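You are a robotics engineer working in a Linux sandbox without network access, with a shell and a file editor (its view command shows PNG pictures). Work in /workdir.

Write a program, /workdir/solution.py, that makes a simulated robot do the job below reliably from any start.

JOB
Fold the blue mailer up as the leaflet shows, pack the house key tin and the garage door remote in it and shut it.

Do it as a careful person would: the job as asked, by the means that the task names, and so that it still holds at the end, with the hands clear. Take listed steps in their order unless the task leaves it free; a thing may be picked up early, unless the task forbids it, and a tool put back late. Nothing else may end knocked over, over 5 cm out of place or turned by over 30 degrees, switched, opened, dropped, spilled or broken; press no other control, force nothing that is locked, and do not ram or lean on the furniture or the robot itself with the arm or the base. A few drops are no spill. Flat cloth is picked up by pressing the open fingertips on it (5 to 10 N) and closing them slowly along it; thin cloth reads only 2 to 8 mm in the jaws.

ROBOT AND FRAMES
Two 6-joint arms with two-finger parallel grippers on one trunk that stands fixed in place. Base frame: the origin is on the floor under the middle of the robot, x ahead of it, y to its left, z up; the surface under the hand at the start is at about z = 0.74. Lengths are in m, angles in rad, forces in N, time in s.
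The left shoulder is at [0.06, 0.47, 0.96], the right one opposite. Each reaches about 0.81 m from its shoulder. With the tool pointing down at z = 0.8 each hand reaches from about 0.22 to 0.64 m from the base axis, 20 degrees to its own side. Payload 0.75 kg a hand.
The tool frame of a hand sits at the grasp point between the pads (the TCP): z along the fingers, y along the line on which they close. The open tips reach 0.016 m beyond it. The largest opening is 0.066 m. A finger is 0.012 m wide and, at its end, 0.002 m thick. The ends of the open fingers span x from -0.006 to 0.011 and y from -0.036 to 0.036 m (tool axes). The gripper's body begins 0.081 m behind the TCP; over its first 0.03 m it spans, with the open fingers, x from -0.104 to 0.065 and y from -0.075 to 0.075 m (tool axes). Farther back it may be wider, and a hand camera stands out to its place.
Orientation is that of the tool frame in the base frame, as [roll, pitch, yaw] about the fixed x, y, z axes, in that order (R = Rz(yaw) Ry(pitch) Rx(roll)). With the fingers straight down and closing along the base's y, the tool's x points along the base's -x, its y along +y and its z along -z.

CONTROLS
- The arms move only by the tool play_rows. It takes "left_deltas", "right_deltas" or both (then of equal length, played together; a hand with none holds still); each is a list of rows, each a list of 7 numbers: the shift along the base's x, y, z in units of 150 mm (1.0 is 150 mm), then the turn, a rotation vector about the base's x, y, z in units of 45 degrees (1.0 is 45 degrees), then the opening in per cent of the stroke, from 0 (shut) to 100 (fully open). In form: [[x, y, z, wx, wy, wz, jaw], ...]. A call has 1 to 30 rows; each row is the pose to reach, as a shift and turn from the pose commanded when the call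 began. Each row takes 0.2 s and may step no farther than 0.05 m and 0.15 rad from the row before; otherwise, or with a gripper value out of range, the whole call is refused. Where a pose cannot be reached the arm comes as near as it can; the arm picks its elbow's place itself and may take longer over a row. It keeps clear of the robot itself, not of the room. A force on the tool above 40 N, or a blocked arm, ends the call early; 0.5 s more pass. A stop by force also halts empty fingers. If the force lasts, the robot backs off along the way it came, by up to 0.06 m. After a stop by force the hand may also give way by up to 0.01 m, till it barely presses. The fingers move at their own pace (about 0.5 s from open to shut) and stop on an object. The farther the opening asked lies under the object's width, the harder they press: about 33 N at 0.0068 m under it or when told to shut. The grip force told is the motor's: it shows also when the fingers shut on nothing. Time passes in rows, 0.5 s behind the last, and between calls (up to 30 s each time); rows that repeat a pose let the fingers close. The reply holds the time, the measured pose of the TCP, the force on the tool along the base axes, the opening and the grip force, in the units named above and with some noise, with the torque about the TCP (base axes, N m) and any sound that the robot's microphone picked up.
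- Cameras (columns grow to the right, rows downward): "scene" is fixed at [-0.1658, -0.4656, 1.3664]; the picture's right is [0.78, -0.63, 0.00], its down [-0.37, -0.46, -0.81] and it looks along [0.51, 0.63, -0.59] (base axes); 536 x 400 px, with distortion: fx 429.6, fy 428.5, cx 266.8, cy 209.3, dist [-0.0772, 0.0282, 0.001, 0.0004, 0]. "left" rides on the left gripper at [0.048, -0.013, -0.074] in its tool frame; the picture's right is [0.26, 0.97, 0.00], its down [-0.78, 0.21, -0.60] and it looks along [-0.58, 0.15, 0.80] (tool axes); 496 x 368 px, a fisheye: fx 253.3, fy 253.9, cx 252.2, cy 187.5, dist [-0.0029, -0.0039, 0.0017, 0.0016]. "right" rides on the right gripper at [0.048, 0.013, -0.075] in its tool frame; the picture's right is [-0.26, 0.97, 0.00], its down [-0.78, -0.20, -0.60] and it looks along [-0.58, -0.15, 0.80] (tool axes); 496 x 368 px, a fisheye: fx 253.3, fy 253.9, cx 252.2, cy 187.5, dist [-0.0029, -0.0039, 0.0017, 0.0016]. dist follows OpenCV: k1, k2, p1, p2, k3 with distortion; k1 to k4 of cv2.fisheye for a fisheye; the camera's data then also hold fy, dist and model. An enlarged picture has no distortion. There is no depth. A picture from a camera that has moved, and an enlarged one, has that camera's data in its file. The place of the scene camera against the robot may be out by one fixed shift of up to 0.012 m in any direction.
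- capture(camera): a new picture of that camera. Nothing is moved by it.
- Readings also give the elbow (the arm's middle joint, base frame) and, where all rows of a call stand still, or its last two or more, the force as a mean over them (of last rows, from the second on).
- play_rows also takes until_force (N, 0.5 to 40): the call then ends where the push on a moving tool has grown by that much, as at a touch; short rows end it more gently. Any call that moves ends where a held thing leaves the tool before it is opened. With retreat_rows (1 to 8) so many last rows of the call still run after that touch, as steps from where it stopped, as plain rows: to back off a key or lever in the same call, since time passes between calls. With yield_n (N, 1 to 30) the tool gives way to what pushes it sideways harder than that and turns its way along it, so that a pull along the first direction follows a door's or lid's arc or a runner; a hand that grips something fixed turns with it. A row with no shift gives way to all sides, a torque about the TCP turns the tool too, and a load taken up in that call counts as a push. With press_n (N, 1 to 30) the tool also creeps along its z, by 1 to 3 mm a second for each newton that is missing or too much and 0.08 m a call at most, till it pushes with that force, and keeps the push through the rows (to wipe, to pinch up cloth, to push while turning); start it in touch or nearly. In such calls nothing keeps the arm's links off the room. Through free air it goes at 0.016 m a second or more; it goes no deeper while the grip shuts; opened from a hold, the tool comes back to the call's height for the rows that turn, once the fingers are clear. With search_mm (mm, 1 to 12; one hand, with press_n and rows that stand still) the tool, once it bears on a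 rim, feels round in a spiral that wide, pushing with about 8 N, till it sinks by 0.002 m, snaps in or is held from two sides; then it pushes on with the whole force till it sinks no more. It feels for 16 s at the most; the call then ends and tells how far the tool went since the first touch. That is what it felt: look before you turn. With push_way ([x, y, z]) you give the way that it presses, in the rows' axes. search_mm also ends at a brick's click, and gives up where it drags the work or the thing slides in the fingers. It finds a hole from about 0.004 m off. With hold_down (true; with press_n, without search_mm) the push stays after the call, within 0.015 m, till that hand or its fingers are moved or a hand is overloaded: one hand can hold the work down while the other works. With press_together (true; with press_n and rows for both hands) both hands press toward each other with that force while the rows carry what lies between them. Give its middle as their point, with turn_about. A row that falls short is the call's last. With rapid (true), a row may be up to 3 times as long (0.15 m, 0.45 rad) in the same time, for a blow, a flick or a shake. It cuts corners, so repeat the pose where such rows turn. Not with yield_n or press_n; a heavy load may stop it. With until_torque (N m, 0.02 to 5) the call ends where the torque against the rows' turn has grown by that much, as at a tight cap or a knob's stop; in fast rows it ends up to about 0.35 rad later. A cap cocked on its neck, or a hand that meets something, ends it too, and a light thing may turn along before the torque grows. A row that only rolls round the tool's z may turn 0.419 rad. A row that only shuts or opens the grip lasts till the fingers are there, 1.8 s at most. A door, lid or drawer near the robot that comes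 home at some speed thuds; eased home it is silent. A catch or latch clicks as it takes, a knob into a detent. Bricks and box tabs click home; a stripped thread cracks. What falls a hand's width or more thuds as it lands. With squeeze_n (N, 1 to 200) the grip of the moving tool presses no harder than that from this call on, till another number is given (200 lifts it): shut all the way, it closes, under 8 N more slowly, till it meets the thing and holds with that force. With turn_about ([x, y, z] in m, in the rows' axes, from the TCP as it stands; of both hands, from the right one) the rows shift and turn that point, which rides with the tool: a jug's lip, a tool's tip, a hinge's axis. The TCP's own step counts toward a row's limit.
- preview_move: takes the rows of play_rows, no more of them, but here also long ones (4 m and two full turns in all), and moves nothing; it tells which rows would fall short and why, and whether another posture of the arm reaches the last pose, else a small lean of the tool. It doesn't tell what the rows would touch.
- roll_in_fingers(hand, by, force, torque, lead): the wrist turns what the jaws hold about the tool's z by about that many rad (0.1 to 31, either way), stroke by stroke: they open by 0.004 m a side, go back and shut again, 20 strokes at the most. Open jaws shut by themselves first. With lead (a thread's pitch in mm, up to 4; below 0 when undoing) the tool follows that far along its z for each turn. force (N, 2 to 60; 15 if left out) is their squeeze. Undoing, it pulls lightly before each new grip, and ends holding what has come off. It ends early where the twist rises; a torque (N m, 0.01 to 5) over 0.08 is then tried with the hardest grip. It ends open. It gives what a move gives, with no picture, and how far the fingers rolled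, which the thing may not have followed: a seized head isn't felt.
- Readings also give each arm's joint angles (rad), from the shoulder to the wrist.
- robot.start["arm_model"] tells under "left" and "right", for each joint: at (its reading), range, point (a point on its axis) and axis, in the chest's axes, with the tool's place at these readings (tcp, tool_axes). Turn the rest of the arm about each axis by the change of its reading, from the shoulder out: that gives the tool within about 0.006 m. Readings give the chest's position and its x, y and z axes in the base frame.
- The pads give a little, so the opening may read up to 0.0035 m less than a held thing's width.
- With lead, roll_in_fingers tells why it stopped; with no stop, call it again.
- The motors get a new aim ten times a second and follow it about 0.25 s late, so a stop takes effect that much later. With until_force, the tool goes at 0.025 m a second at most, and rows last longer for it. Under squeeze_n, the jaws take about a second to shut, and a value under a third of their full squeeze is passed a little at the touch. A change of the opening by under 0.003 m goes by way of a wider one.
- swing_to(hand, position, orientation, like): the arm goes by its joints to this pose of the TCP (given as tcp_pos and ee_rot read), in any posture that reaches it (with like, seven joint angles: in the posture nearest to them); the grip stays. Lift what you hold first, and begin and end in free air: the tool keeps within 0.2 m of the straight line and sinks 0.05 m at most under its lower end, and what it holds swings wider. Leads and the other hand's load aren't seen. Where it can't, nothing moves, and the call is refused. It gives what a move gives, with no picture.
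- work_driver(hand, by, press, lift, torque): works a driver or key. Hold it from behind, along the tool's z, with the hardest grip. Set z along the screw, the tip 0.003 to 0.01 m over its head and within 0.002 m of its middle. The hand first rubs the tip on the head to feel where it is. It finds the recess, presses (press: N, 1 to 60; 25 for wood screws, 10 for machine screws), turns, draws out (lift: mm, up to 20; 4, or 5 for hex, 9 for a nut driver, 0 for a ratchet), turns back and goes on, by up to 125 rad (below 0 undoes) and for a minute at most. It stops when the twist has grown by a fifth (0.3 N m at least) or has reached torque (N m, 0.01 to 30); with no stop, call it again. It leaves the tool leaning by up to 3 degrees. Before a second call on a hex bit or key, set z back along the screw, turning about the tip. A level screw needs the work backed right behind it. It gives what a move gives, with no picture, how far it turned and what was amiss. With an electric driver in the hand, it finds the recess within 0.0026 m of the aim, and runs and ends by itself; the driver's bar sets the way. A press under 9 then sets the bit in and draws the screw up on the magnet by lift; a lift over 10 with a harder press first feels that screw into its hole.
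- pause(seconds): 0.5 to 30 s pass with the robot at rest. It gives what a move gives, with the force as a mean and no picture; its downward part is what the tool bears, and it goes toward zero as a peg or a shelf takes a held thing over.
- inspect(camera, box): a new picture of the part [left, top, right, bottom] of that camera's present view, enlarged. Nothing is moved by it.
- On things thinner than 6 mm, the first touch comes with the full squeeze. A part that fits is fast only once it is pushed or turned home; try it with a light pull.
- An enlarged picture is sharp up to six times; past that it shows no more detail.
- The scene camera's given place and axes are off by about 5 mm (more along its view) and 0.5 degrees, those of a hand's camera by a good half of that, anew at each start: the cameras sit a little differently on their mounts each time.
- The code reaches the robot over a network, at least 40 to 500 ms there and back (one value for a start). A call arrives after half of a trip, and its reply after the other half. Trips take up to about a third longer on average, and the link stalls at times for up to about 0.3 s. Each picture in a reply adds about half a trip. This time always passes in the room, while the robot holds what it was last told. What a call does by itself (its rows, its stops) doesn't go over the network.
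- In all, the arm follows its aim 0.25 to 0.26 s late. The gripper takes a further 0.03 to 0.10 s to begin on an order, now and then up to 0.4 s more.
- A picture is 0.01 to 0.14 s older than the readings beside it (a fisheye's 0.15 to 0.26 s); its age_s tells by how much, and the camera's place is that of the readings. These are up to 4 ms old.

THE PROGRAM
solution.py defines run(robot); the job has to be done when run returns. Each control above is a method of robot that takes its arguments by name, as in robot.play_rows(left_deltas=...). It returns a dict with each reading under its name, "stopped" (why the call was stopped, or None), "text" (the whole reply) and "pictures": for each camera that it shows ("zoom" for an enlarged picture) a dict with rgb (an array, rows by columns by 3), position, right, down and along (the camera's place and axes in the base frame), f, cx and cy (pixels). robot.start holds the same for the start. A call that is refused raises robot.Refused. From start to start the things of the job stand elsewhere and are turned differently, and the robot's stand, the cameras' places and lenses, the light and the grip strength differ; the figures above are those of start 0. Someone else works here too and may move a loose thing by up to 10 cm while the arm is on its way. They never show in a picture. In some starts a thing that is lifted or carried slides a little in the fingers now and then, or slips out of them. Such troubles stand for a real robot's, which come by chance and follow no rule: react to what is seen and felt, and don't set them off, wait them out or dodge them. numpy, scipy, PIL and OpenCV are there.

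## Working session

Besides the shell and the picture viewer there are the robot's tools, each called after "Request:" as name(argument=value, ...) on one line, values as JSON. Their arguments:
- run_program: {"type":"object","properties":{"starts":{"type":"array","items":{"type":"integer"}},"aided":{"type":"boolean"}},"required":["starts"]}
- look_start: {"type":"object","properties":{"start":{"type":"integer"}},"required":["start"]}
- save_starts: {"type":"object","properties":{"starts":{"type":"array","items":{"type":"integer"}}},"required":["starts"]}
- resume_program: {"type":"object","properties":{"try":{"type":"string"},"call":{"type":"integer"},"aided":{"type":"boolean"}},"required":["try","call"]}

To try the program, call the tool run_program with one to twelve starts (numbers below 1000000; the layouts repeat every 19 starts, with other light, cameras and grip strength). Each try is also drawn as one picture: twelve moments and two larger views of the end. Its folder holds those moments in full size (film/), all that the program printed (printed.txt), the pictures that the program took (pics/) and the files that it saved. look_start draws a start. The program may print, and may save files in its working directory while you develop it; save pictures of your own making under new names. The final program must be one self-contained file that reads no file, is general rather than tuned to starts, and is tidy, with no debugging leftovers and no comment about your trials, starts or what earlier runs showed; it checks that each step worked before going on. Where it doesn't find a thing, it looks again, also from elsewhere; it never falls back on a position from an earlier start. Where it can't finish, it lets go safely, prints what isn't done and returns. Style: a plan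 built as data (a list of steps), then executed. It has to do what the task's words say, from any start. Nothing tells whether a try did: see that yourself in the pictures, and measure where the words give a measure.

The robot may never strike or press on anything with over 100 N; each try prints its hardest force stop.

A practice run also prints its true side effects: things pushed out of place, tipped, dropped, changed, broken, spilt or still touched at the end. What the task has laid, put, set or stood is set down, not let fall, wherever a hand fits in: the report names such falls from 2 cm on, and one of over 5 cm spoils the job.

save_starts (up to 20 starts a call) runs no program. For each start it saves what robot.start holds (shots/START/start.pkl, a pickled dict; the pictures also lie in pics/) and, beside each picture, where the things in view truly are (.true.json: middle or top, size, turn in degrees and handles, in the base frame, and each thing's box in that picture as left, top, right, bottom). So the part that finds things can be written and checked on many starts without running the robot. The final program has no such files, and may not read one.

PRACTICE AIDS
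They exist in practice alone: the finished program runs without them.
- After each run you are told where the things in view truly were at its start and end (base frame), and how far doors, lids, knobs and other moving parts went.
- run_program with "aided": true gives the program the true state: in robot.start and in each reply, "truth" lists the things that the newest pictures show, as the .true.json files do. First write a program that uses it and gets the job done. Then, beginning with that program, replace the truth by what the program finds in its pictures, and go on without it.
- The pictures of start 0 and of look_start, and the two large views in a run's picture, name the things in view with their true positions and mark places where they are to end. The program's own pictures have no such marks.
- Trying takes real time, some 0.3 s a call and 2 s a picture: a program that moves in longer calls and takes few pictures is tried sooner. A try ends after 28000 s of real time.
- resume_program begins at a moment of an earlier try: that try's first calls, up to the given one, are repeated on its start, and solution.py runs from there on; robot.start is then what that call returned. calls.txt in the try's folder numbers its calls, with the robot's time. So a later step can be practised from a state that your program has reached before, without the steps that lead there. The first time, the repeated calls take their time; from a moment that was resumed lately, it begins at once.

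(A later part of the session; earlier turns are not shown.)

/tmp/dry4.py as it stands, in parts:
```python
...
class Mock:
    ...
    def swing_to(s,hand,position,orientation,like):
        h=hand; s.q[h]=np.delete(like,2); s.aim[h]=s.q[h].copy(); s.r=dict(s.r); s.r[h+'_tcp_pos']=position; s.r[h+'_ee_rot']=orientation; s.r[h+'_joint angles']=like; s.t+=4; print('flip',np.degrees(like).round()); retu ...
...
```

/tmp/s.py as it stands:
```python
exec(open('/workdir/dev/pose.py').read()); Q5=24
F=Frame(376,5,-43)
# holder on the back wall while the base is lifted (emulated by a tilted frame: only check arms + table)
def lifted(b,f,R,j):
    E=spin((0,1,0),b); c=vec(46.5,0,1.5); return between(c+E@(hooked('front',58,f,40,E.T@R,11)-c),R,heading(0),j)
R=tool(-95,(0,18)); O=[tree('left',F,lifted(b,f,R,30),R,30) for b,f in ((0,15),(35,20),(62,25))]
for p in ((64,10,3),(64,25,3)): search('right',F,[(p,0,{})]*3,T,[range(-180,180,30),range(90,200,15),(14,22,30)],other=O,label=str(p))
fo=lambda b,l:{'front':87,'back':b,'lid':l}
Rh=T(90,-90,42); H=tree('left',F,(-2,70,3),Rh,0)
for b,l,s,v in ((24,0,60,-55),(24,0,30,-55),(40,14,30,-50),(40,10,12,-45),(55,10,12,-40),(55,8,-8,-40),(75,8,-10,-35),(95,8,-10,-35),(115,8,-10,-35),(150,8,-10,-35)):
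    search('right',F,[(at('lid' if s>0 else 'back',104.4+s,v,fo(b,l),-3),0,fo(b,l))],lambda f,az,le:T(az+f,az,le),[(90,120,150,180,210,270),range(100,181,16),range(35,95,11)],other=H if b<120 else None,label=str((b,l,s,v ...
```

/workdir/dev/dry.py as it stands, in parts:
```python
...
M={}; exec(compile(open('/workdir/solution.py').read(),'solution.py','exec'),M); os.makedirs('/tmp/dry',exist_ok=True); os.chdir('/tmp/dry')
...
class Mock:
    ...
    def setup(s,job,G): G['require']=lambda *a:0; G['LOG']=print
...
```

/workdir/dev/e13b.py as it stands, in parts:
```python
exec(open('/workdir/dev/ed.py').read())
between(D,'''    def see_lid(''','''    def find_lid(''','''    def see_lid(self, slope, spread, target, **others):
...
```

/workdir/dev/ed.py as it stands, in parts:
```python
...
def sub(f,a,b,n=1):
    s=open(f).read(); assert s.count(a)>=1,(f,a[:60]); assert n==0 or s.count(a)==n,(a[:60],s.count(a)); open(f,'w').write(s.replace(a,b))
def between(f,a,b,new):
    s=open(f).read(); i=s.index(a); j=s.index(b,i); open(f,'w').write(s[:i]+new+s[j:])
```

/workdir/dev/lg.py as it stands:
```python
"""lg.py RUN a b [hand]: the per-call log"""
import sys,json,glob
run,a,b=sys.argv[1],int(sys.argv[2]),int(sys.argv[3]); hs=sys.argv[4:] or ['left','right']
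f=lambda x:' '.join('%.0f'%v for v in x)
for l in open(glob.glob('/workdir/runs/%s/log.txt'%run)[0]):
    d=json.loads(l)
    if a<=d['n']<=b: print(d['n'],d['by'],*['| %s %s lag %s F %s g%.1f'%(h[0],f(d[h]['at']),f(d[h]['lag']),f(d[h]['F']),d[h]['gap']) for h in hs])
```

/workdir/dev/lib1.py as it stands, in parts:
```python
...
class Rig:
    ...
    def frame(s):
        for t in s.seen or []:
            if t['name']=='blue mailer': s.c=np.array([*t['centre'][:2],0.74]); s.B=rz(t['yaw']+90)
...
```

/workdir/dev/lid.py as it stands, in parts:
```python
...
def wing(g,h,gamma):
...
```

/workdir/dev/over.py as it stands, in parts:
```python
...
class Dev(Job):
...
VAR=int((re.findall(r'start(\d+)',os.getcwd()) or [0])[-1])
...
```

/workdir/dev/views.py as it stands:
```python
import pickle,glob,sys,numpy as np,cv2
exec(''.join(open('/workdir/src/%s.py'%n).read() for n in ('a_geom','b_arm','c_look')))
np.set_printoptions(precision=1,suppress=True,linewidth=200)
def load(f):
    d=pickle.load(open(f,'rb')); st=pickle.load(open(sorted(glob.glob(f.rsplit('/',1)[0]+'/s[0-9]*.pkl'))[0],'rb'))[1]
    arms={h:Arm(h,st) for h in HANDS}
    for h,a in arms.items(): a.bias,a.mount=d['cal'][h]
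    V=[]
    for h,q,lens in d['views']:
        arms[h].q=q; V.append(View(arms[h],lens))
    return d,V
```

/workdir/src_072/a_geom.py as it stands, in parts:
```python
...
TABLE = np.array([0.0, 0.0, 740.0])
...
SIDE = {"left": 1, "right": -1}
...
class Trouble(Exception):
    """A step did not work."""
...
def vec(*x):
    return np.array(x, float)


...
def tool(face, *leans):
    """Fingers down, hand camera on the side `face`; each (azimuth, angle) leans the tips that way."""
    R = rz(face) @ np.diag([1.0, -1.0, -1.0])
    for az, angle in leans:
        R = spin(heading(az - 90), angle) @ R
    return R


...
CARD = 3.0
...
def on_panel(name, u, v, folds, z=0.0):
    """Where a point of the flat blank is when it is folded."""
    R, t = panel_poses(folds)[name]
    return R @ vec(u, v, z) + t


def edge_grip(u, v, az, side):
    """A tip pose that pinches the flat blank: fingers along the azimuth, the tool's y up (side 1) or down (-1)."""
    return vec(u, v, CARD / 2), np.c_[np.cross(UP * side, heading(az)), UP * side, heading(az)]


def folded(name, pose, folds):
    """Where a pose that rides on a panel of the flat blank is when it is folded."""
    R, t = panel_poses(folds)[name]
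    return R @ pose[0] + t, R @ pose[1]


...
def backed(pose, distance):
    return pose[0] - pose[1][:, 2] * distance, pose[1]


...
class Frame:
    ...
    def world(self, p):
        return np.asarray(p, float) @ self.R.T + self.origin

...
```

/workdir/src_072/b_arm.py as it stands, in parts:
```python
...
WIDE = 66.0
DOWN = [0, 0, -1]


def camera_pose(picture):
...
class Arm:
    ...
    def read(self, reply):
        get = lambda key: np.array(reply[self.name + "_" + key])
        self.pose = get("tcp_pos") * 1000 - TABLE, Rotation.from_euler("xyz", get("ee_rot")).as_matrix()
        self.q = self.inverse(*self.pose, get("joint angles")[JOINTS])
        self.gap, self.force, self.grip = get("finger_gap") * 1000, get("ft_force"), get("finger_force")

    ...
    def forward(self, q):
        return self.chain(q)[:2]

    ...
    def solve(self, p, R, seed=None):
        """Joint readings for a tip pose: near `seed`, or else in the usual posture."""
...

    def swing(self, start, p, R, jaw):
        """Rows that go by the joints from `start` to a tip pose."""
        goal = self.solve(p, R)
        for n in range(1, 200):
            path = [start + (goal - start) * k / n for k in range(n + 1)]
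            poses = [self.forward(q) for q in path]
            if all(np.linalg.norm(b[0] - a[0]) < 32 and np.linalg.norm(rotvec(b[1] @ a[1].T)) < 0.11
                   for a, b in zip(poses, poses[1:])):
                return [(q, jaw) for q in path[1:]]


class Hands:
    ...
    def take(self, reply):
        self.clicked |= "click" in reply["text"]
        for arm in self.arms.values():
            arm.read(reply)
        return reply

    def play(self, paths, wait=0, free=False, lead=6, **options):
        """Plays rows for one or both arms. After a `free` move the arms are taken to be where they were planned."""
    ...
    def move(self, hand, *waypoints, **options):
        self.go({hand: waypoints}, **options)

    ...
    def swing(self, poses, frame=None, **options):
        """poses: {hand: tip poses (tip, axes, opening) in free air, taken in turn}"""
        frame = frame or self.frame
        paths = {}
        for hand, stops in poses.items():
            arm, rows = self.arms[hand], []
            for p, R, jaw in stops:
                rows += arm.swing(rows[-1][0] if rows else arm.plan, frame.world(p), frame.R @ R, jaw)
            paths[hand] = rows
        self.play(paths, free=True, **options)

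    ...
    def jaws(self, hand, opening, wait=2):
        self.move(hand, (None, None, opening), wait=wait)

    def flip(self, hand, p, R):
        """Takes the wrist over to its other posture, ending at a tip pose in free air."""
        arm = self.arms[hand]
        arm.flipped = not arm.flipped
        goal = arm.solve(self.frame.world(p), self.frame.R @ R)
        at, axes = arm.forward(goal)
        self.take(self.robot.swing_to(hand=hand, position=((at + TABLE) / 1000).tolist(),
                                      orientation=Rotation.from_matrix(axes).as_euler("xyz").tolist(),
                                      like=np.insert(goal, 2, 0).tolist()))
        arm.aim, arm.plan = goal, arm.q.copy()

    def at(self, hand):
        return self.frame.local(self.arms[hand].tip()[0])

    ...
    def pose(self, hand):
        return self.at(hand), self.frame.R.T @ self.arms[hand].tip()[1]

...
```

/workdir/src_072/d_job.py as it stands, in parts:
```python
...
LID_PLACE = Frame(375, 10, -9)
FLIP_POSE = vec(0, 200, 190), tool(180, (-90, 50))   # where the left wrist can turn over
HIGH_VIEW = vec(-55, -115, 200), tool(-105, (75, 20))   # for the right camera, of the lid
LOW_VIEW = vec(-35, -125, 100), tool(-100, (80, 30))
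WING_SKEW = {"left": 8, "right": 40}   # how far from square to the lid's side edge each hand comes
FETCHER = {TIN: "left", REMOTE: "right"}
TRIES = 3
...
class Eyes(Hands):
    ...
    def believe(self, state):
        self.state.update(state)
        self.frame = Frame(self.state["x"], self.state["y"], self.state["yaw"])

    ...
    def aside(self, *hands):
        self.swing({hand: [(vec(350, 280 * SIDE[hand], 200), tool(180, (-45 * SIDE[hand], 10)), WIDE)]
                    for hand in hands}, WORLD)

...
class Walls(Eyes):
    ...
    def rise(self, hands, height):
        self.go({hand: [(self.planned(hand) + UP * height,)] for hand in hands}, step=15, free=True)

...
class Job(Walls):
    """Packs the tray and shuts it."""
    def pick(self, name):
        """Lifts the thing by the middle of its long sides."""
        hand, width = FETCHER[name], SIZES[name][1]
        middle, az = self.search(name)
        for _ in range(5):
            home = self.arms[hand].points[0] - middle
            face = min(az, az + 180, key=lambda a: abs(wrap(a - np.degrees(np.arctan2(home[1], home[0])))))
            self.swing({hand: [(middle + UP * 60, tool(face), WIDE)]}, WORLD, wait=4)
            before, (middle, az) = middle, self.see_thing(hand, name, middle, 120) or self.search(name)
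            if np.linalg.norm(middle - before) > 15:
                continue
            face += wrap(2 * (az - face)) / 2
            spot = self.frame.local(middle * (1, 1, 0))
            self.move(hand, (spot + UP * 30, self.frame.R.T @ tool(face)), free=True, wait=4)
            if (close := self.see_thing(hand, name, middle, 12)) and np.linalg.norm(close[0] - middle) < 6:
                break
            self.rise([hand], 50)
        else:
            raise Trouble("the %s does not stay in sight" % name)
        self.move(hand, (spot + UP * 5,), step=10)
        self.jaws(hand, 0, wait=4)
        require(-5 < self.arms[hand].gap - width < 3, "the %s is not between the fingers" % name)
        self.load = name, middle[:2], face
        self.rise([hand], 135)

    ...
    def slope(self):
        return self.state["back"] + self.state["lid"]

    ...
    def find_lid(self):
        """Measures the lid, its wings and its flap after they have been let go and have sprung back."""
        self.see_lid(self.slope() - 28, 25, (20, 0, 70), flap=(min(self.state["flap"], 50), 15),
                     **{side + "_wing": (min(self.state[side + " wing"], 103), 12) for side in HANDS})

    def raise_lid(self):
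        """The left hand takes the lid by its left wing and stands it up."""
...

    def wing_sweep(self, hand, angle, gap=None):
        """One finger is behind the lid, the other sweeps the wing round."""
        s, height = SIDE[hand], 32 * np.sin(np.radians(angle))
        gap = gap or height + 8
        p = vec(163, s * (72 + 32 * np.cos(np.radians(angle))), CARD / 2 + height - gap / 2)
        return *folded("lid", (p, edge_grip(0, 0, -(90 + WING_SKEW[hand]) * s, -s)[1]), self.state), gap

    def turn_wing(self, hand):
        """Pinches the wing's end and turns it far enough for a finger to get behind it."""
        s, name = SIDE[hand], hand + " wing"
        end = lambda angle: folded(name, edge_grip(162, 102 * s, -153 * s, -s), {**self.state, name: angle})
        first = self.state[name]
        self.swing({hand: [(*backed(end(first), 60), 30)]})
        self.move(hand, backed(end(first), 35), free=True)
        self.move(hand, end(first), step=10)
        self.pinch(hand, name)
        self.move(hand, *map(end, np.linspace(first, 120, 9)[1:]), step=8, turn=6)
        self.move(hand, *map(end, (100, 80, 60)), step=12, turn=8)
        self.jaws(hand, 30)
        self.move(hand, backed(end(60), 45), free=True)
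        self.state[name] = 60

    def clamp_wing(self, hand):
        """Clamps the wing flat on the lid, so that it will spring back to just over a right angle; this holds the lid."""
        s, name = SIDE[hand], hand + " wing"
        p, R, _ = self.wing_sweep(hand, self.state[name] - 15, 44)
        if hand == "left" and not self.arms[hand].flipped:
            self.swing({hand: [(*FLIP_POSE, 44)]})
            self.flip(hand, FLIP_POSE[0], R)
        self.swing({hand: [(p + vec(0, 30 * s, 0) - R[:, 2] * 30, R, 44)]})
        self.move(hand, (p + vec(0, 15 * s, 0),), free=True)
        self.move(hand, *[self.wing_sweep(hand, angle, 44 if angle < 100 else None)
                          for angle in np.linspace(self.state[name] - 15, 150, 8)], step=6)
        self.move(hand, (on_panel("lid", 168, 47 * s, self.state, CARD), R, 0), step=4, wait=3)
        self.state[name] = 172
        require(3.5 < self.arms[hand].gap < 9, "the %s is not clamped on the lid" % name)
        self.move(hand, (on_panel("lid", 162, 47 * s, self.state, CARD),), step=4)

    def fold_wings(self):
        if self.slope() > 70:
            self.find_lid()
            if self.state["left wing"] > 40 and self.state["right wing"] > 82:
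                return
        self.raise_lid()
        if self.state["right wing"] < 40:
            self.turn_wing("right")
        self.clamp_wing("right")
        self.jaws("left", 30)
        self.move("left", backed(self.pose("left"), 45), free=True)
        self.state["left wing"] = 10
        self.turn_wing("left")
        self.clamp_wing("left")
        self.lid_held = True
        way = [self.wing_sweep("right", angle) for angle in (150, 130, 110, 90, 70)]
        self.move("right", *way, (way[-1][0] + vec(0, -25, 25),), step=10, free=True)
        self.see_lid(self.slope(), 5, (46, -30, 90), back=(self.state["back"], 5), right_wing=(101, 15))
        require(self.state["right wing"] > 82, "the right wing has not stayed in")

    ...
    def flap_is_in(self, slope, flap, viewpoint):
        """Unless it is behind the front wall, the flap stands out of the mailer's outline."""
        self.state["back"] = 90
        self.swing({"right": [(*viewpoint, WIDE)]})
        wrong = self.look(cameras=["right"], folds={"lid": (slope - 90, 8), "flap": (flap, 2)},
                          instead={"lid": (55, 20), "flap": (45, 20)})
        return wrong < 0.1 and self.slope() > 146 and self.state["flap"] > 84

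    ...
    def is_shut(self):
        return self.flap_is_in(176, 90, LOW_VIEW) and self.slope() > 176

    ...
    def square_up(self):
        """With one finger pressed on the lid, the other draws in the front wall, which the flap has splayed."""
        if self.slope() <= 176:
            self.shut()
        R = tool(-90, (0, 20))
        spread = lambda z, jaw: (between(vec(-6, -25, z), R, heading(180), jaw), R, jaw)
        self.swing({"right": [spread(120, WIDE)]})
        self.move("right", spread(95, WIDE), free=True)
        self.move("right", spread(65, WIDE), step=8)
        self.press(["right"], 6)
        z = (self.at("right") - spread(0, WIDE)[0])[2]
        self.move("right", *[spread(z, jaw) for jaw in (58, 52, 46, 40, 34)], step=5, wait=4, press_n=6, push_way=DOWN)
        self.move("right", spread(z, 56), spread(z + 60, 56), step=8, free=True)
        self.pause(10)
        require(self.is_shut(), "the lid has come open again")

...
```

View /workdir/start0/pics/000_scene.png

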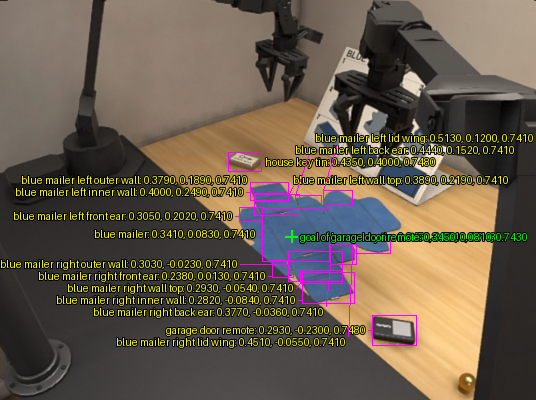

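```bash
cd /workdir && cat dev/ed.py && python3 - <<'E'
exec(open('/workdir/dev/ed.py').read())
sub(B,'''DOWN = [0, 0, -1]
''','''DOWN = [0, 0, -1]
FLIP = np.radians([[15, -5, 122, -90, bend, 48] for bend in (22, -22)])   # the left arm's joints, its wrist almost straight
''')
sub(B,'''    def swing(self, start, p, R, jaw):
        """Rows that go by the joints from `start` to a tip pose."""
        goal = self.solve(p, R)
''','''    def swing(self, start, goal, jaw):
        """Rows that go by the joints from `start` to `goal`."""
''')
sub(B,'''rows += arm.swing(rows[-1][0] if rows else arm.plan, frame.world(p), frame.R @ R, jaw)''',
'''rows += arm.swing(rows[-1][0] if rows else arm.plan, arm.solve(frame.world(p), frame.R @ R), jaw)''')
s=open(B).read(); a=s.index('    def flip('); b=s.index('    def at(self')
s=s[:a]+'''    def flip(self, flipped):
        """Takes the left wrist over to the given one of its two postures, high over the table."""
        arm = self.arms["left"]
        if arm.flipped != flipped:
            start, goal = FLIP if flipped else FLIP[::-1]
            self.play({"left": arm.swing(arm.plan, start, arm.jaw)}, free=True)
            p, R = arm.forward(goal)
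            self.take(self.robot.swing_to(hand="left", position=((p + TABLE) / 1000).tolist(),
                                          orientation=Rotation.from_matrix(R).as_euler("xyz").tolist(),
                                          like=np.insert(goal, 2, 0).tolist()))
            arm.flipped, arm.aim, arm.plan = flipped, goal.copy(), arm.q.copy()

'''+s[b:]
open(B,'w').write(s)
sub(D,'''FLIP_POSE = vec(0, 200, 190), tool(180, (-90, 50))   # where the left wrist can turn over
''','')
sub(D,'''        if hand == "left" and not self.arms[hand].flipped:
            self.swing({hand: [(*FLIP_POSE, 44)]})
            self.flip(hand, FLIP_POSE[0], R)
        self.swing({hand: [(p + vec(0, 30 * s, 0) - R[:, 2] * 30, R, 44)]})
''','''        if hand == "left":
            self.flip(True)
            self.swing({hand: [(vec(0, 200, 190), R, 44)]})
        self.swing({hand: [(p + vec(0, 30 * s, 0) - R[:, 2] * 30, R, 44)]})
''')
sub(D,'''        self.move(hand, (on_panel("lid", 162, 47 * s, self.state, CARD),), step=4)

''','''        self.move(hand, (on_panel("lid", 162, 47 * s, self.state, CARD),), step=4)
        self.lid_held |= hand == "left"

    def retake_lid(self):
        """The left hand clamps a lid that was let go, while the right one keeps the mailer from sliding off."""
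        stop = folded("lid", (vec(160, -77, 8), self.wing_sweep_axes("right")), self.state)
        self.swing({"right": [(*backed(stop, 60), 0)]})
        self.move("right", backed(stop, 25), free=True)
        self.move("right", stop, step=8)
        self.clamp_wing("left")
        self.move("right", backed(stop, 60), free=True)

''')
sub(D,'self.wing_sweep_axes("right")','WING_AXES["right"]')
sub(D,'edge_grip(0, 0, -(90 + WING_SKEW[hand]) * s, -s)[1]','WING_AXES[hand]')
sub(D,'''WING_SKEW = {"left": 8, "right": 40}   # how far from square to the lid's side edge each hand comes
''','''WING_AXES = {"left": edge_grip(0, 0, -98, -1)[1], "right": edge_grip(0, 0, 130, 1)[1]}   # how each hand takes the lid
SHUT = 172   # from this slope on, the lid is level with the walls
''')
s=open(D).read(); a=s.index('    def fold_wings('); b=s.index('        way = [self.wing_sweep("right", angle)')
s=s[:a]+'''    def fold_wings(self):
        """Each hand in turn holds the lid while the other folds its wing."""
        if self.slope() > 50:
            self.find_lid()
        if self.state["left wing"] > 40:
            self.retake_lid()
        else:
            self.raise_lid()
        if self.state["right wing"] < 40:
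            self.turn_wing("right")
        self.clamp_wing("right")
        if not self.lid_held:
            self.jaws("left", 30)
            self.move("left", backed(self.pose("left"), 45), free=True)
            self.state["left wing"] = 10
            self.turn_wing("left")
            self.clamp_wing("left")
'''+s[b:]
open(D,'w').write(s)
sub(D,'''            self.clamp_wing("left")
            self.lid_held = True
        for back''','''            self.retake_lid()
        for back''')
sub(D,'return self.flap_is_in(176, 90, LOW_VIEW) and self.slope() > 176','return self.flap_is_in(168, 90, LOW_VIEW) and self.slope() > SHUT')
sub(D,'if self.slope() <= 176:','if self.slope() <= SHUT:')
sub(D,'''                    self.rise([hand], 50)


# ---''','''                    self.rise([hand], 50)
        with suppress(Trouble, self.robot.Refused):
            self.flip(False)


# ---''')
E
python3 dev/lg.py 072_start44 386 400
```

```text
A,B,C,D=['/workdir/src/%s.py'%n for n in ('a_geom','b_arm','c_look','d_job')]; O='/workdir/dev/over.py'
def sub(f,a,b,n=1):
    s=open(f).read(); assert s.count(a)>=1,(f,a[:60]); assert n==0 or s.count(a)==n,(a[:60],s.count(a)); open(f,'w').write(s.replace(a,b))
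def between(f,a,b,new):
    s=open(f).read(); i=s.index(a); j=s.index(b,i); open(f,'w').write(s[:i]+new+s[j:])
386 raise_lid | l 55 98 116 lag 2 -0 4 F 0 1 5 g1.8 | r 14 -143 227 lag -1 -1 -0 F 3 4 -2 g65.7
388 turn_wing | l 51 98 116 lag 2 -1 4 F -0 1 7 g1.8 | r 62 -131 173 lag -3 -2 3 F -4 -3 -0 g29.9
389 turn_wing | l 51 98 116 lag 2 -1 4 F -0 0 6 g1.8 | r 62 -118 146 lag -1 0 -1 F -4 -3 -0 g29.9
390 turn_wing | l 51 98 116 lag 2 -1 4 F 1 1 6 g1.8 | r 58 -102 116 lag -2 -0 -1 F -3 -3 1 g29.9
391 pinch | l 51 98 116 lag 2 -1 4 F -1 4 6 g1.8 | r 60 -102 115 lag -0 0 -1 F -4 -6 1 g2.4
392 turn_wing | l 50 98 116 lag 1 -1 3 F -0 0 6 g1.8 | r 34 -59 119 lag -0 -2 1 F -2 -9 2 g2.1
393 turn_wing | l 50 98 116 lag 1 -2 4 F 0 -0 7 g1.8 | r 36 -88 120 lag 2 -1 1 F 4 4 0 g2.2
394 turn_wing | l 50 98 116 lag 1 -1 4 F 1 0 6 g1.9 | r 36 -88 119 lag 2 -1 1 F 2 4 -1 g30.0
395 turn_wing | l 50 98 116 lag 1 -1 4 F -0 1 6 g1.9 | r 20 -97 158 lag -1 -0 -2 F 3 5 -2 g30.0
396 clamp_wing | l 50 98 116 lag 2 -1 4 F 0 0 6 g1.9 | r 61 -147 138 lag -0 0 2 F 1 1 2 g44.1
397 clamp_wing | l 50 98 116 lag 2 -1 4 F 1 -0 6 g1.9 | r 59 -110 118 lag -1 -1 0 F -3 -3 2 g44.1
398 clamp_wing | l 60 112 114 lag 12 13 2 F -1 15 3 g2.1 | r 75 -60 113 lag 18 -15 -4 F -1 -22 5 g24.4
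399 clamp_wing | l 50 99 114 lag 2 0 2 F -3 2 6 g2.7 | r 61 -48 118 lag 2 -1 -5 F -0 -2 -2 g0.3
```

```bash
cd /workdir && python3 - <<'E'
import json,glob
f=lambda x:' '.join('%3.0f'%v for v in x)
for r in sorted(glob.glob('runs/07[12]_start*')):
    L=[json.loads(l) for l in open(r+'/log.txt')]; o=''
    for i,d in enumerate(L):
        if d['by']=='clamp_wing':
            for h,g in (('right','left'),('left','right')):
                if 20<d[h]['gap']<28 and L[i-1][h]['gap']>40: o+=' | %s from %s at %s lag %s other %s'%(h[0],f(L[i-1][h]['at']),f(d[h]['at']),f(d[h]['lag']),f(d[g]['lag']))
    print(r[5:8],r[-2:],o[:165])
E
```

```text
071 38  | r from  58 -109 114 at  57 -47 113 lag  -0  -3  -4 other   1  -1   3 | l from  61 110 115 at  58  46 117 lag   1   1  -1 other  -2  -1  -5
071 39  | r from  59 -109 118 at  58 -46 113 lag   1  -2  -4 other   1  -2   1 | l from  61 110 114 at  57  44 116 lag  -0  -0  -1 other  -0  -0  -4
071 40  | r from  59 -110 111 at  57 -46 113 lag  -0  -2  -4 other   1  -1   1 | l from  62 109 114 at  58  46 116 lag  -0   1  -2 other  -2   0  -4
071 41  | r from  60 -108 118 at  58 -45 115 lag   1  -1  -3 other   3  -2   3 | l from  63 111 116 at  57  44 116 lag  -0  -0  -1 other  -4   2  -3 | l from   9  90  97 at
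071 42  | r from  59 -109 118 at  56 -47 114 lag  -0  -3  -4 other   2  -0   2 | l from  58 109 113 at  58  44 120 lag   1   0   2 other  -1  -0  -3
071 43  | r from  59 -109 119 at  58 -47 113 lag   1  -3  -5 other  -2  -2  -0 | l from  61 109 115 at  57  46 116 lag   0   2  -1 other  -2   0  -5 | l from  26  86 108 at
071 45  | r from  58 -108 117 at  56 -46 115 lag  -0  -2  -2 other  -0   0   0 | l from  60 111 115 at  60  45 117 lag   3   1  -0 other  -2   1  -2
071 47  | r from  58 -108 117 at  59 -47 113 lag   2  -2  -5 other   1  -2   2 | l from  59 111 112 at  57  44 120 lag  -0  -0   2 other  -1  -0  -4
072 43  | r from  61 -111 108 at  60 -47 113 lag   0  -2  -4 other   1  -2   2 | l from  63 111 114 at  60  45 117 lag   1   0  -0 other  -3  -0  -4
072 44  | r from  59 -110 118 at  75 -60 113 lag  18 -15  -4 other  12  13   2 | r from  50 -88 118 at  56 -46 115 lag  -0  -1  -3 other  -0  -1  -1 | l from  61 110 116 at
072 46  | r from  63 -109 118 at  61 -47 113 lag   1  -2  -4 other  -1  -2  -0 | l from  78 105 109 at  80  46 115 lag   2   1   2 other  -0  -1   1 | l from  80 103 108 at
072 48  | r from  58 -110 114 at  57 -45 113 lag  -0  -1  -5 other   4  -1   4 | l from  61 110 113 at  58  45 120 lag   1   1   2 other  -1   0  -5
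072 49  | r from  61 -110 114 at  59 -45 113 lag   0  -1  -4 other   0   0   2 | l from  64 110 116 at  60  45 115 lag   1   1  -2 other  -3   1  -4
072 50  | r from  62 -108 117 at  60 -46 114 lag   0  -2  -3 other   2  -1   0 | l from  66 110 116 at  59  46 115 lag  -0   2  -2 other  -2   1  -3
072 51  | r from  59 -109 115 at  59 -46 114 lag   1  -2  -4 other  -1  -0   0 | l from  62 109 117 at  57  46 114 lag  -1   1  -3 other  -2   1  -4
072 52  | r from  59 -108 118 at  60 -47 114 lag   3  -3  -4 other   1  -1   0 | l from  63 110 113 at  56  45 118 lag  -1   0   0 other  -1   1  -4
072 53  | r from  58 -109 112 at  56 -47 115 lag   0  -3  -3 other   2  -3   4 | l from  60 109 115 at  56  45 118 lag   1   1   0 other  -2  -1  -3
072 54  | r from  54 -109 114 at  54 -46 115 lag   0  -2  -3 other  -0  -2   2 | l from  58 109 116 at  52  46 116 lag  -2   2  -2 other  -2   1  -2
072 55  | r from  58 -110 113 at  57 -46 113 lag   1  -2  -5 other   0  -1   1 | l from  60 110 116 at  56  44 115 lag  -0   0  -3 other  -0  -1  -6
072 56  | r from  60 -109 111 at  59 -46 114 lag  -0  -2  -3 other   1  -1   1 | l from  62 108 113 at  61  45 118 lag   2   1   0 other  -2   2  -3
```

```bash
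cd /workdir && python3 - <<'E'
exec(open('/workdir/dev/ed.py').read())
between(D,'    def wing_sweep(','    def turn_wing(','''    def wing_sweep(self, hand, angle):
        """One finger is behind the lid, the other sweeps the wing round."""
        radius, a = np.interp(angle, (90, 130), (36, 32)), np.radians(angle)
        height = radius * np.sin(a)
        gap = 48 if angle < 100 else height + 8
        p = vec(163, SIDE[hand] * (72 + radius * np.cos(a)), CARD / 2 + height - gap / 2)
        return *folded("lid", (p, WING_AXES[hand]), self.state), gap

''')
sub(D,'''        p, R, _ = self.wing_sweep(hand, self.state[name] - 15, 44)
''','''        way = [self.wing_sweep(hand, angle) for angle in np.linspace(self.state[name] - 15, 150, 8)]
        p, R, gap = way[0]
''')
sub(D,'(vec(0, 200, 190), R, 44)','(vec(0, 200, 190), R, gap)')
sub(D,'- R[:, 2] * 30, R, 44)','- R[:, 2] * 30, R, gap)')
sub(D,'''        self.move(hand, *[self.wing_sweep(hand, angle, 44 if angle < 100 else None)
                          for angle in np.linspace(self.state[name] - 15, 150, 8)], step=6)
''','''        self.move(hand, *way, step=6)
''')
E
./mk
cat > dev/dry2.py <<'E'
import sys; sys.argv=['x']; src=open('/workdir/dev/dry.py').read().split("if __name__")[0]; exec(src); SKIP=0
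def fresh(**st):
    m=Mock(); spy=M['Spy'](m); J=M['Dev'](spy); J.dry=True; m.dry=J; M['JOB']=J; m.setup(J,M)
    J.believe(dict(x=375,y=10,yaw=-9,front=86,back=86,**{s+' '+p:90 for s in ('left','right') for p in ('outer','top','inner','front ear','back ear')})); J.believe(st)
    global SKIP; SKIP=99; J.aside('left','right'); SKIP=0; return J
for tag,st,steps in (('normal',{'lid':-57},('fold_wings','withdraw')),('D',{'lid':10,'left wing':60,'right wing':103},('fold_wings','tuck','withdraw')),
   ('F130',{'lid':72,'left wing':103,'right wing':103,'flap':60},('tuck','shut','square_up','withdraw','park')),('F145',{'lid':87,'left wing':103,'right wing':103,'flap':60},('tuck',)),('F105',{'lid':47,'left wing':103,'right wing':103},('tuck',))):
    J=fresh(**st)
    for s in steps:
        print('==',tag,s)
        try: getattr(J,s)()
        except M['Trouble'] as e: print('TROUBLE',e)
E
time python3 dev/dry2.py 2>&1 | cut -c1-200; rm -f dev.txt
```

```text
== normal fold_wings
flip [ 15.  -5.   0. 122. -90. -22.  48.]
== normal withdraw
flip [ 15.  -5.   0. 122. -90.  22.  48.]
== D fold_wings
flip [ 15.  -5.   0. 122. -90. -22.  48.]
== D tuck
#30 steer:377 (2 rows)  r.bar/flap=-1@2
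#31 push_flap_in:1383 (14 rows)  r.bar/flap=-1@1
#32 push_flap_in:1387 (9 rows)  r.bar/flap=2@1
== D withdraw
#35 withdraw:1457 (4 rows)  l.bar/table=4@1
flip [ 15.  -5.   0. 122. -90.  22.  48.]
== F130 tuck
TROUBLE the right hand cannot reach [ 341. -109.  127.] (joints [ 52.  13. 138. 179.  32. 133.])
== F130 shut
== F130 square_up
== F130 withdraw
== F130 park
== F145 tuck
#3 retake_lid:1322 (24 rows)  r q[  60   22  142 -164   53  113] q5min 53 
#4 retake_lid:1323 (2 rows)  r q[  58   27  135 -166   51  113] q5min 51 
#5 retake_lid:1324 (4 rows)  r q[  57   31  129 -167   49  113] q5min 49 
flip [ 15.  -5.   0. 122. -90. -22.  48.]
#13 retake_lid:1326 (3 rows)  r q[  59   22  141 -164   53  113] q5min 50 
== F105 tuck
flip [ 15.  -5.   0. 122. -90. -22.  48.]
#24 steer:377 (2 rows)  r.bar/flap=-1@2
#25 push_flap_in:1383 (14 rows)  r.bar/flap=-1@1
#26 push_flap_in:1387 (9 rows)  r.bar/flap=2@1
real	0m22.264s
user	0m22.335s
sys	0m0.101s
```

```bash
cd /workdir && python3 - <<'E'
exec(open('/workdir/dev/ed.py').read())
sub(D,'''stop = folded("lid", (vec(160, -77, 8), WING_AXES["right"]), self.state)''','''stop = on_panel("lid", 160, -75, self.state, 7), tool(180, (90, 60))''')
E
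./mk; python3 dev/dry2.py 2>&1 | cut -c1-200 | grep -v "bar/flap"; rm -f dev.txt; grep "== 1[34]" runs/072_start46/dev.txt; python3 -c "
import pickle
exec(open('/workdir/dev/views.py').read())
import sys; sys.modules['__main__'].Frame=Frame
for i in (13,14): d=pickle.load(open('/workdir/runs/072_start46/s%d.pkl'%i,'rb')); print(d[0],d[3]['left']['flipped'],{k:round(v) for k,v in d[2]['state'].items()})
"
```

```text
== normal fold_wings
flip [ 15.  -5.   0. 122. -90. -22.  48.]
== normal withdraw
flip [ 15.  -5.   0. 122. -90.  22.  48.]
== D fold_wings
flip [ 15.  -5.   0. 122. -90. -22.  48.]
== D tuck
== D withdraw
#35 withdraw:1457 (4 rows)  l.bar/table=4@1
flip [ 15.  -5.   0. 122. -90.  22.  48.]
== F130 tuck
flip [ 15.  -5.   0. 122. -90. -22.  48.]
== F130 shut
== F130 square_up
== F130 withdraw
flip [ 15.  -5.   0. 122. -90.  22.  48.]
== F130 park
#54 park:1442 (4 rows)  l q[  5  -9 116 -58  16  10] q5min 16 
== F145 tuck
flip [ 15.  -5.   0. 122. -90. -22.  48.]
== F105 tuck
flip [ 15.  -5.   0. 122. -90. -22.  48.]
== 13 fold_wings #399 t684
== 13 fold_wings #446 t761
== 14 tuck #451 t766
== 14 tuck #464 t790
446 True {'front': 85, 'back': 81, 'lid': 0, 'flap': 0, 'left front ear': 90, 'left back ear': 90, 'left outer': 91, 'left top': 90, 'left inner': 90, 'left wing': 60, 'right front ear': 90, 'right back ear': 90, 'right outer': 91, 'right top': 90, 'right inner': 90, 'right wing': 172, 'x': 368, 'y': 10, 'yaw': -9, 'z': 0, 'roll': 0, 'pitch': 0}
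464 True {'front': 85, 'back': 81, 'lid': -18, 'flap': 7, 'left front ear': 90, 'left back ear': 90, 'left outer': 91, 'left top': 90, 'left inner': 90, 'left wing': 172, 'right front ear': 90, 'right back ear': 90, 'right outer': 91, 'right top': 90, 'right inner': 90, 'right wing': 105, 'x': 366, 'y': 11, 'yaw': -14, 'z': 0, 'roll': 0, 'pitch': 0}
```

```bash
cd /workdir && cat > dev/inject.py <<'E'
FAIL={57:'D',58:'F',59:'G',60:'D',61:'F',62:'G'}
def inject(s,case):
    if FAIL.get(VAR)==case and not s.dry and not getattr(s,'inj',0): s.inj=1; raise Trouble('injected '+case)
def clamp_wing(s,hand):
    if hand=='left': inject(s,'D')
    return Job.clamp_wing(s,hand)
def together(s,*a,**k):
    if getattr(s,'at_step',0)==14: inject(s,'F')
    return Job.together(s,*a,**k)
def shut(s):
    inject(s,'G'); return Job.shut(s)
Dev.clamp_wing,Dev.together,Dev.shut=clamp_wing,together,shut
E
./mk "$(cat dev/inject.py)" "ENDS=(10,13,14,15,16)" && timeout 300 python3 dev/dry.py 2>&1 | tail -12 | cut -c1-160; rm -f dev.txt; cp -r src src_073
```

```text
#223 seat:1141 (6 rows)  l.d405/flap=3@1 l.wrist/r.d405=0@1
== 11 pack
== 12 pack
== 13 fold_wings
flip [ 15.  -5.   0. 122. -90. -22.  48.]
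== 14 tuck
#315 steer:377 (2 rows)  r.bar/flap=-1@2
#316 push_flap_in:1383 (14 rows)  r.bar/flap=-1@13
#317 push_flap_in:1387 (9 rows)  r.bar/flap=2@1
== 15 shut
== 16 square_up
time 765 s, 342 calls
```

Request:
run_program(starts=[57,58,59,60,61,62,63,64,65,66,67,68], aided=true)

```text
start 57: the program ran to its end; ended at 916 s after 489 calls; force stops 0; side effects: none; picture: runs/073_start57/film.png
truly, at the start (base frame, m): blue mailer middle [0.341, 0.083, 0.741], turned -110.0 degrees; house key tin middle [0.436, 0.399, 0.748], turned -69.0 degrees; blue mailer inside top [0.345, 0.081, 0.743], turned -110.0 degrees; garage door remote middle [0.293, -0.23, 0.748], turned 130.0 degrees; blue mailer right back ear middle [0.377, -0.036, 0.741], turned to 0.0 degrees (shut 90.0, open 0.0); blue mailer right outer wall middle [0.303, -0.024, 0.741], turned to -0.0 degrees (shut 90.0, open 0.0); blue mailer right wall top middle [0.293, -0.054, 0.741], turned to -0.0 degrees (shut 90.0, open 0.0); blue mailer right inner wall middle [0.282, -0.084, 0.741], turned to -0.0 degrees (shut 90.0, open 0.0); blue mailer right lid wing middle [0.45, -0.055, 0.741], turned to 0.0 degrees (shut 90.0, open 0.0); blue mailer left inner wall middle [0.4, 0.249, 0.741], turned to -0.0 degrees (shut 90.0, open 0.0); blue mailer right front ear middle [0.238, 0.013, 0.741], turned to -0.0 degrees (shut 90.0, open 0.0); blue mailer back wall middle [0.412, 0.057, 0.741], turned to -0.0 degrees (shut 90.0, open 0.0); blue mailer left wall top middle [0.39, 0.219, 0.741], turned to -0.0 degrees (shut 90.0, open 0.0); blue mailer left outer wall middle [0.379, 0.189, 0.741], turned to -0.0 degrees (shut 90.0, open 0.0); blue mailer left front ear middle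 [0.305, 0.201, 0.741], turned to -0.0 degrees (shut 90.0, open 0.0); blue mailer lid middle [0.482, 0.032, 0.741], turned to -0.0 degrees (shut 90.0, open 0.0)
truly, at the end (base frame, m): blue mailer middle [0.382, 0.009, 0.741], turned -99.0 degrees; house key tin middle [0.376, 0.012, 0.751], turned -97.0 degrees; blue mailer inside top [0.386, 0.008, 0.743], turned -99.0 degrees; garage door remote middle [0.375, 0.007, 0.767], turned 82.0 degrees; blue mailer right wall top middle [0.37, -0.07, 0.799], turned to 91.6 degrees (shut 90.0, open 0.0); blue mailer right front ear middle [0.343, -0.066, 0.769], turned to 89.4 degrees (shut 90.0, open 0.0); blue mailer right outer wall middle [0.369, -0.074, 0.771], turned to 89.5 degrees (shut 90.0, open 0.0); blue mailer right inner wall middle [0.37, -0.067, 0.771], turned to 87.7 degrees (shut 90.0, open 0.0); blue mailer right lid wing middle [0.373, -0.058, 0.777], turned to 103.2 degrees (shut 90.0, open 0.0); blue mailer left wall top middle [0.395, 0.088, 0.799], turned to 91.7 degrees (shut 90.0, open 0.0); blue mailer right back ear middle [0.395, -0.074, 0.768], turned to 89.4 degrees (shut 90.0, open 0.0); blue mailer left outer wall middle [0.396, 0.091, 0.771], turned to 89.5 degrees (shut 90.0, open 0.0); blue mailer left inner wall middle [0.395, 0.084, 0.771], turned to 87.6 degrees (shut 90.0, open 0.0); blue mailer left lid wing middle [0.395, 0.075, 0.777], turned to 103.3 degrees (shut 90.0, open 0.0); blue mailer left front ear middle [0.369, 0.092, 0.769], turned to 89.4 degrees (shut 90.0, open 0.0); blue mailer lid middle [0.383, 0.009, 0.797], turned to 91.6 degrees (shut 90.0, open 0.0)
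truly, parts that move: blue mailer right back ear turns from 90 (shut) to 0 (open) degrees: 0 at the start, -46 to 172 on the way, 89.4 at the end; blue mailer right outer wall turns from 90 (shut) to 0 (open) degrees: -0 at the start, -0.2 to 90.6 on the way, 89.5 at the end; blue mailer right wall top turns from 90 (shut) to 0 (open) degrees: -0 at the start, -0 to 94 on the way, 91.6 at the end; blue mailer right inner wall turns from 90 (shut) to 0 (open) degrees: -0 at the start, -0 to 111 on the way, 87.7 at the end; blue mailer right lid wing turns from 90 (shut) to 0 (open) degrees: 0 at the start, -1 to 172 on the way, 103.2 at the end; blue mailer left inner wall turns from 90 (shut) to 0 (open) degrees: -0 at the start, -0 to 110.8 on the way, 87.6 at the end; blue mailer right front ear turns from 90 (shut) to 0 (open) degrees: -0 at the start, -86 to 149 on the way, 89.4 at the end; blue mailer back wall turns from 90 (shut) to 0 (open) degrees: -0 at the start, -0.1 to 153.2 on the way, 91.3 at the end
Could not fold the wings in: injected D
t 915.6

start 58: the program ran to its end; ended at 910 s after 489 calls; force stops 0; side effects: none; picture: runs/073_start58/film.png
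truly, at the start (base frame, m): blue mailer middle [0.414, 0.057, 0.742], turned -152.0 degrees; house key tin middle [0.474, 0.298, 0.748], turned 161.0 degrees; blue mailer inside top [0.416, 0.053, 0.743], turned -152.0 degrees; garage door remote middle [0.366, -0.28, 0.748], turned -38.0 degrees; blue mailer front wall middle [0.379, 0.123, 0.742], turned to -0.0 degrees (shut 90.0, open 0.0); blue mailer right front ear middle [0.291, 0.075, 0.742], turned to -0.0 degrees (shut 90.0, open 0.0); blue mailer left front ear middle [0.468, 0.169, 0.742], turned to -0.0 degrees (shut 90.0, open 0.0); blue mailer right outer wall middle [0.315, 0.004, 0.742], turned to -0.1 degrees (shut 90.0, open 0.0); blue mailer right wall top middle [0.286, -0.011, 0.742], turned to -0.0 degrees (shut 90.0, open 0.0); blue mailer right inner wall middle [0.258, -0.026, 0.742], turned to -0.0 degrees (shut 90.0, open 0.0); blue mailer left outer wall middle [0.514, 0.109, 0.742], turned to -0.0 degrees (shut 90.0, open 0.0); blue mailer back wall middle [0.449, -0.01, 0.742], turned to -0.1 degrees (shut 90.0, open 0.0); blue mailer right back ear middle [0.36, -0.055, 0.742], turned to -0.0 degrees (shut 90.0, open 0.0); blue mailer left wall top middle [0.542, 0.124, 0.742], turned to -0.0 degrees (shut 90.0, open 0.0); blue mailer right lid wing middle [0.402, -0.119, 0.742], turned to -0.0 degrees (shut 90.0, open 0.0); blue mailer left back ear middle [0.537, 0.038, 0.742], turned to 0.0 degrees (shut 90.0, open 0.0)
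truly, at the end (base frame, m): blue mailer middle [0.442, 0.026, 0.741], turned -84.0 degrees; house key tin middle [0.435, 0.03, 0.751], turned 97.0 degrees; blue mailer inside top [0.446, 0.027, 0.743], turned -84.0 degrees; garage door remote middle [0.436, 0.029, 0.767], turned 96.0 degrees; blue mailer right wall top middle [0.45, -0.054, 0.799], turned to 91.4 degrees (shut 90.0, open 0.0); blue mailer right front ear middle [0.424, -0.056, 0.769], turned to 89.4 degrees (shut 90.0, open 0.0); blue mailer right outer wall middle [0.451, -0.057, 0.771], turned to 89.5 degrees (shut 90.0, open 0.0); blue mailer right inner wall middle [0.45, -0.05, 0.771], turned to 87.9 degrees (shut 90.0, open 0.0); blue mailer right lid wing middle [0.451, -0.04, 0.777], turned to 103.2 degrees (shut 90.0, open 0.0); blue mailer left wall top middle [0.434, 0.106, 0.799], turned to 91.4 degrees (shut 90.0, open 0.0); blue mailer right back ear middle [0.476, -0.051, 0.768], turned to 89.4 degrees (shut 90.0, open 0.0); blue mailer left outer wall middle [0.433, 0.109, 0.771], turned to 89.5 degrees (shut 90.0, open 0.0); blue mailer left inner wall middle [0.434, 0.102, 0.771], turned to 87.9 degrees (shut 90.0, open 0.0); blue mailer left front ear middle [0.407, 0.103, 0.769], turned to 89.4 degrees (shut 90.0, open 0.0); blue mailer left lid wing middle [0.437, 0.093, 0.777], turned to 103.3 degrees (shut 90.0, open 0.0); blue mailer lid middle [0.442, 0.026, 0.797], turned to 91.6 degrees (shut 90.0, open 0.0)
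truly, parts that move: blue mailer front wall turns from 90 (shut) to 0 (open) degrees: -0 at the start, -0.9 to 154.3 on the way, 89.1 at the end; blue mailer right front ear turns from 90 (shut) to 0 (open) degrees: -0 at the start, -54.9 to 147 on the way, 89.4 at the end; blue mailer left front ear turns from 90 (shut) to 0 (open) degrees: -0 at the start, -86.8 to 149.2 on the way, 89.4 at the end; blue mailer right outer wall turns from 90 (shut) to 0 (open) degrees: -0.1 at the start, -0.1 to 90.5 on the way, 89.5 at the end; blue mailer right wall top turns from 90 (shut) to 0 (open) degrees: -0 at the start, -0 to 97.2 on the way, 91.4 at the end; blue mailer right inner wall turns from 90 (shut) to 0 (open) degrees: -0 at the start, -0 to 112.3 on the way, 87.9 at the end; blue mailer left outer wall turns from 90 (shut) to 0 (open) degrees: -0 at the start, -1.1 to 90.5 on the way, 89.5 at the end; blue mailer back wall turns from 90 (shut) to 0 (open) degrees: -0.1 at the start, -0.3 to 154.3 on the way, 91.3 at the end
Could not tuck the flap in: injected F
t 909.6

start 59: the program ran to its end; ended at 889 s after 492 calls; force stops 0; side effects: none; picture: runs/073_start59/film.png
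truly, at the start (base frame, m): blue mailer middle [0.394, 0.107, 0.741], turned -54.0 degrees; house key tin middle [0.391, 0.442, 0.748], turned -40.0 degrees; blue mailer inside top [0.397, 0.109, 0.743], turned -54.0 degrees; garage door remote middle [0.477, -0.296, 0.748], turned 120.0 degrees; blue mailer right front ear middle [0.392, -0.017, 0.741], turned to -0.0 degrees (shut 90.0, open 0.0); blue mailer left lid wing middle [0.46, 0.27, 0.741], turned to 0.0 degrees (shut 90.0, open 0.0); blue mailer right outer wall middle [0.46, 0.016, 0.741], turned to -0.0 degrees (shut 90.0, open 0.0); blue mailer right wall top middle [0.479, -0.01, 0.741], turned to -0.0 degrees (shut 90.0, open 0.0); blue mailer front wall middle [0.333, 0.063, 0.741], turned to 0.0 degrees (shut 90.0, open 0.0); blue mailer right inner wall middle [0.497, -0.036, 0.741], turned to -0.0 degrees (shut 90.0, open 0.0); blue mailer left back ear middle [0.395, 0.231, 0.741], turned to 0.0 degrees (shut 90.0, open 0.0); blue mailer tuck flap middle [0.571, 0.236, 0.741], turned to -0.0 degrees (shut 90.0, open 0.0); blue mailer lid middle [0.515, 0.195, 0.741], turned to -0.0 degrees (shut 90.0, open 0.0); blue mailer left inner wall middle [0.29, 0.25, 0.741], turned to -0.0 degrees (shut 90.0, open 0.0); blue mailer left wall top middle [0.309, 0.224, 0.741], turned to -0.0 degrees (shut 90.0, open 0.0); blue mailer left outer wall middle [0.328, 0.198, 0.741], turned to -0.0 degrees (shut 90.0, open 0.0)
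truly, at the end (base frame, m): blue mailer middle [0.399, 0.044, 0.741], turned -87.0 degrees; house key tin middle [0.398, 0.044, 0.751], turned -86.0 degrees; blue mailer inside top [0.403, 0.044, 0.743], turned -87.0 degrees; garage door remote middle [0.397, 0.039, 0.767], turned -87.0 degrees; blue mailer right wall top middle [0.403, -0.036, 0.8], turned to 90.2 degrees (shut 90.0, open 0.0); blue mailer right front ear middle [0.376, -0.037, 0.769], turned to 89.4 degrees (shut 90.0, open 0.0); blue mailer right outer wall middle [0.403, -0.039, 0.771], turned to 89.5 degrees (shut 90.0, open 0.0); blue mailer right inner wall middle [0.402, -0.032, 0.771], turned to 89.1 degrees (shut 90.0, open 0.0); blue mailer right lid wing middle [0.404, -0.023, 0.777], turned to 103.2 degrees (shut 90.0, open 0.0); blue mailer left wall top middle [0.395, 0.124, 0.8], turned to 90.4 degrees (shut 90.0, open 0.0); blue mailer right back ear middle [0.428, -0.035, 0.768], turned to 89.4 degrees (shut 90.0, open 0.0); blue mailer left outer wall middle [0.395, 0.128, 0.771], turned to 89.5 degrees (shut 90.0, open 0.0); blue mailer left inner wall middle [0.395, 0.12, 0.771], turned to 88.8 degrees (shut 90.0, open 0.0); blue mailer left front ear middle [0.368, 0.123, 0.769], turned to 89.4 degrees (shut 90.0, open 0.0); blue mailer left lid wing middle [0.398, 0.111, 0.777], turned to 103.3 degrees (shut 90.0, open 0.0); blue mailer lid middle [0.399, 0.044, 0.797], turned to 91.6 degrees (shut 90.0, open 0.0)
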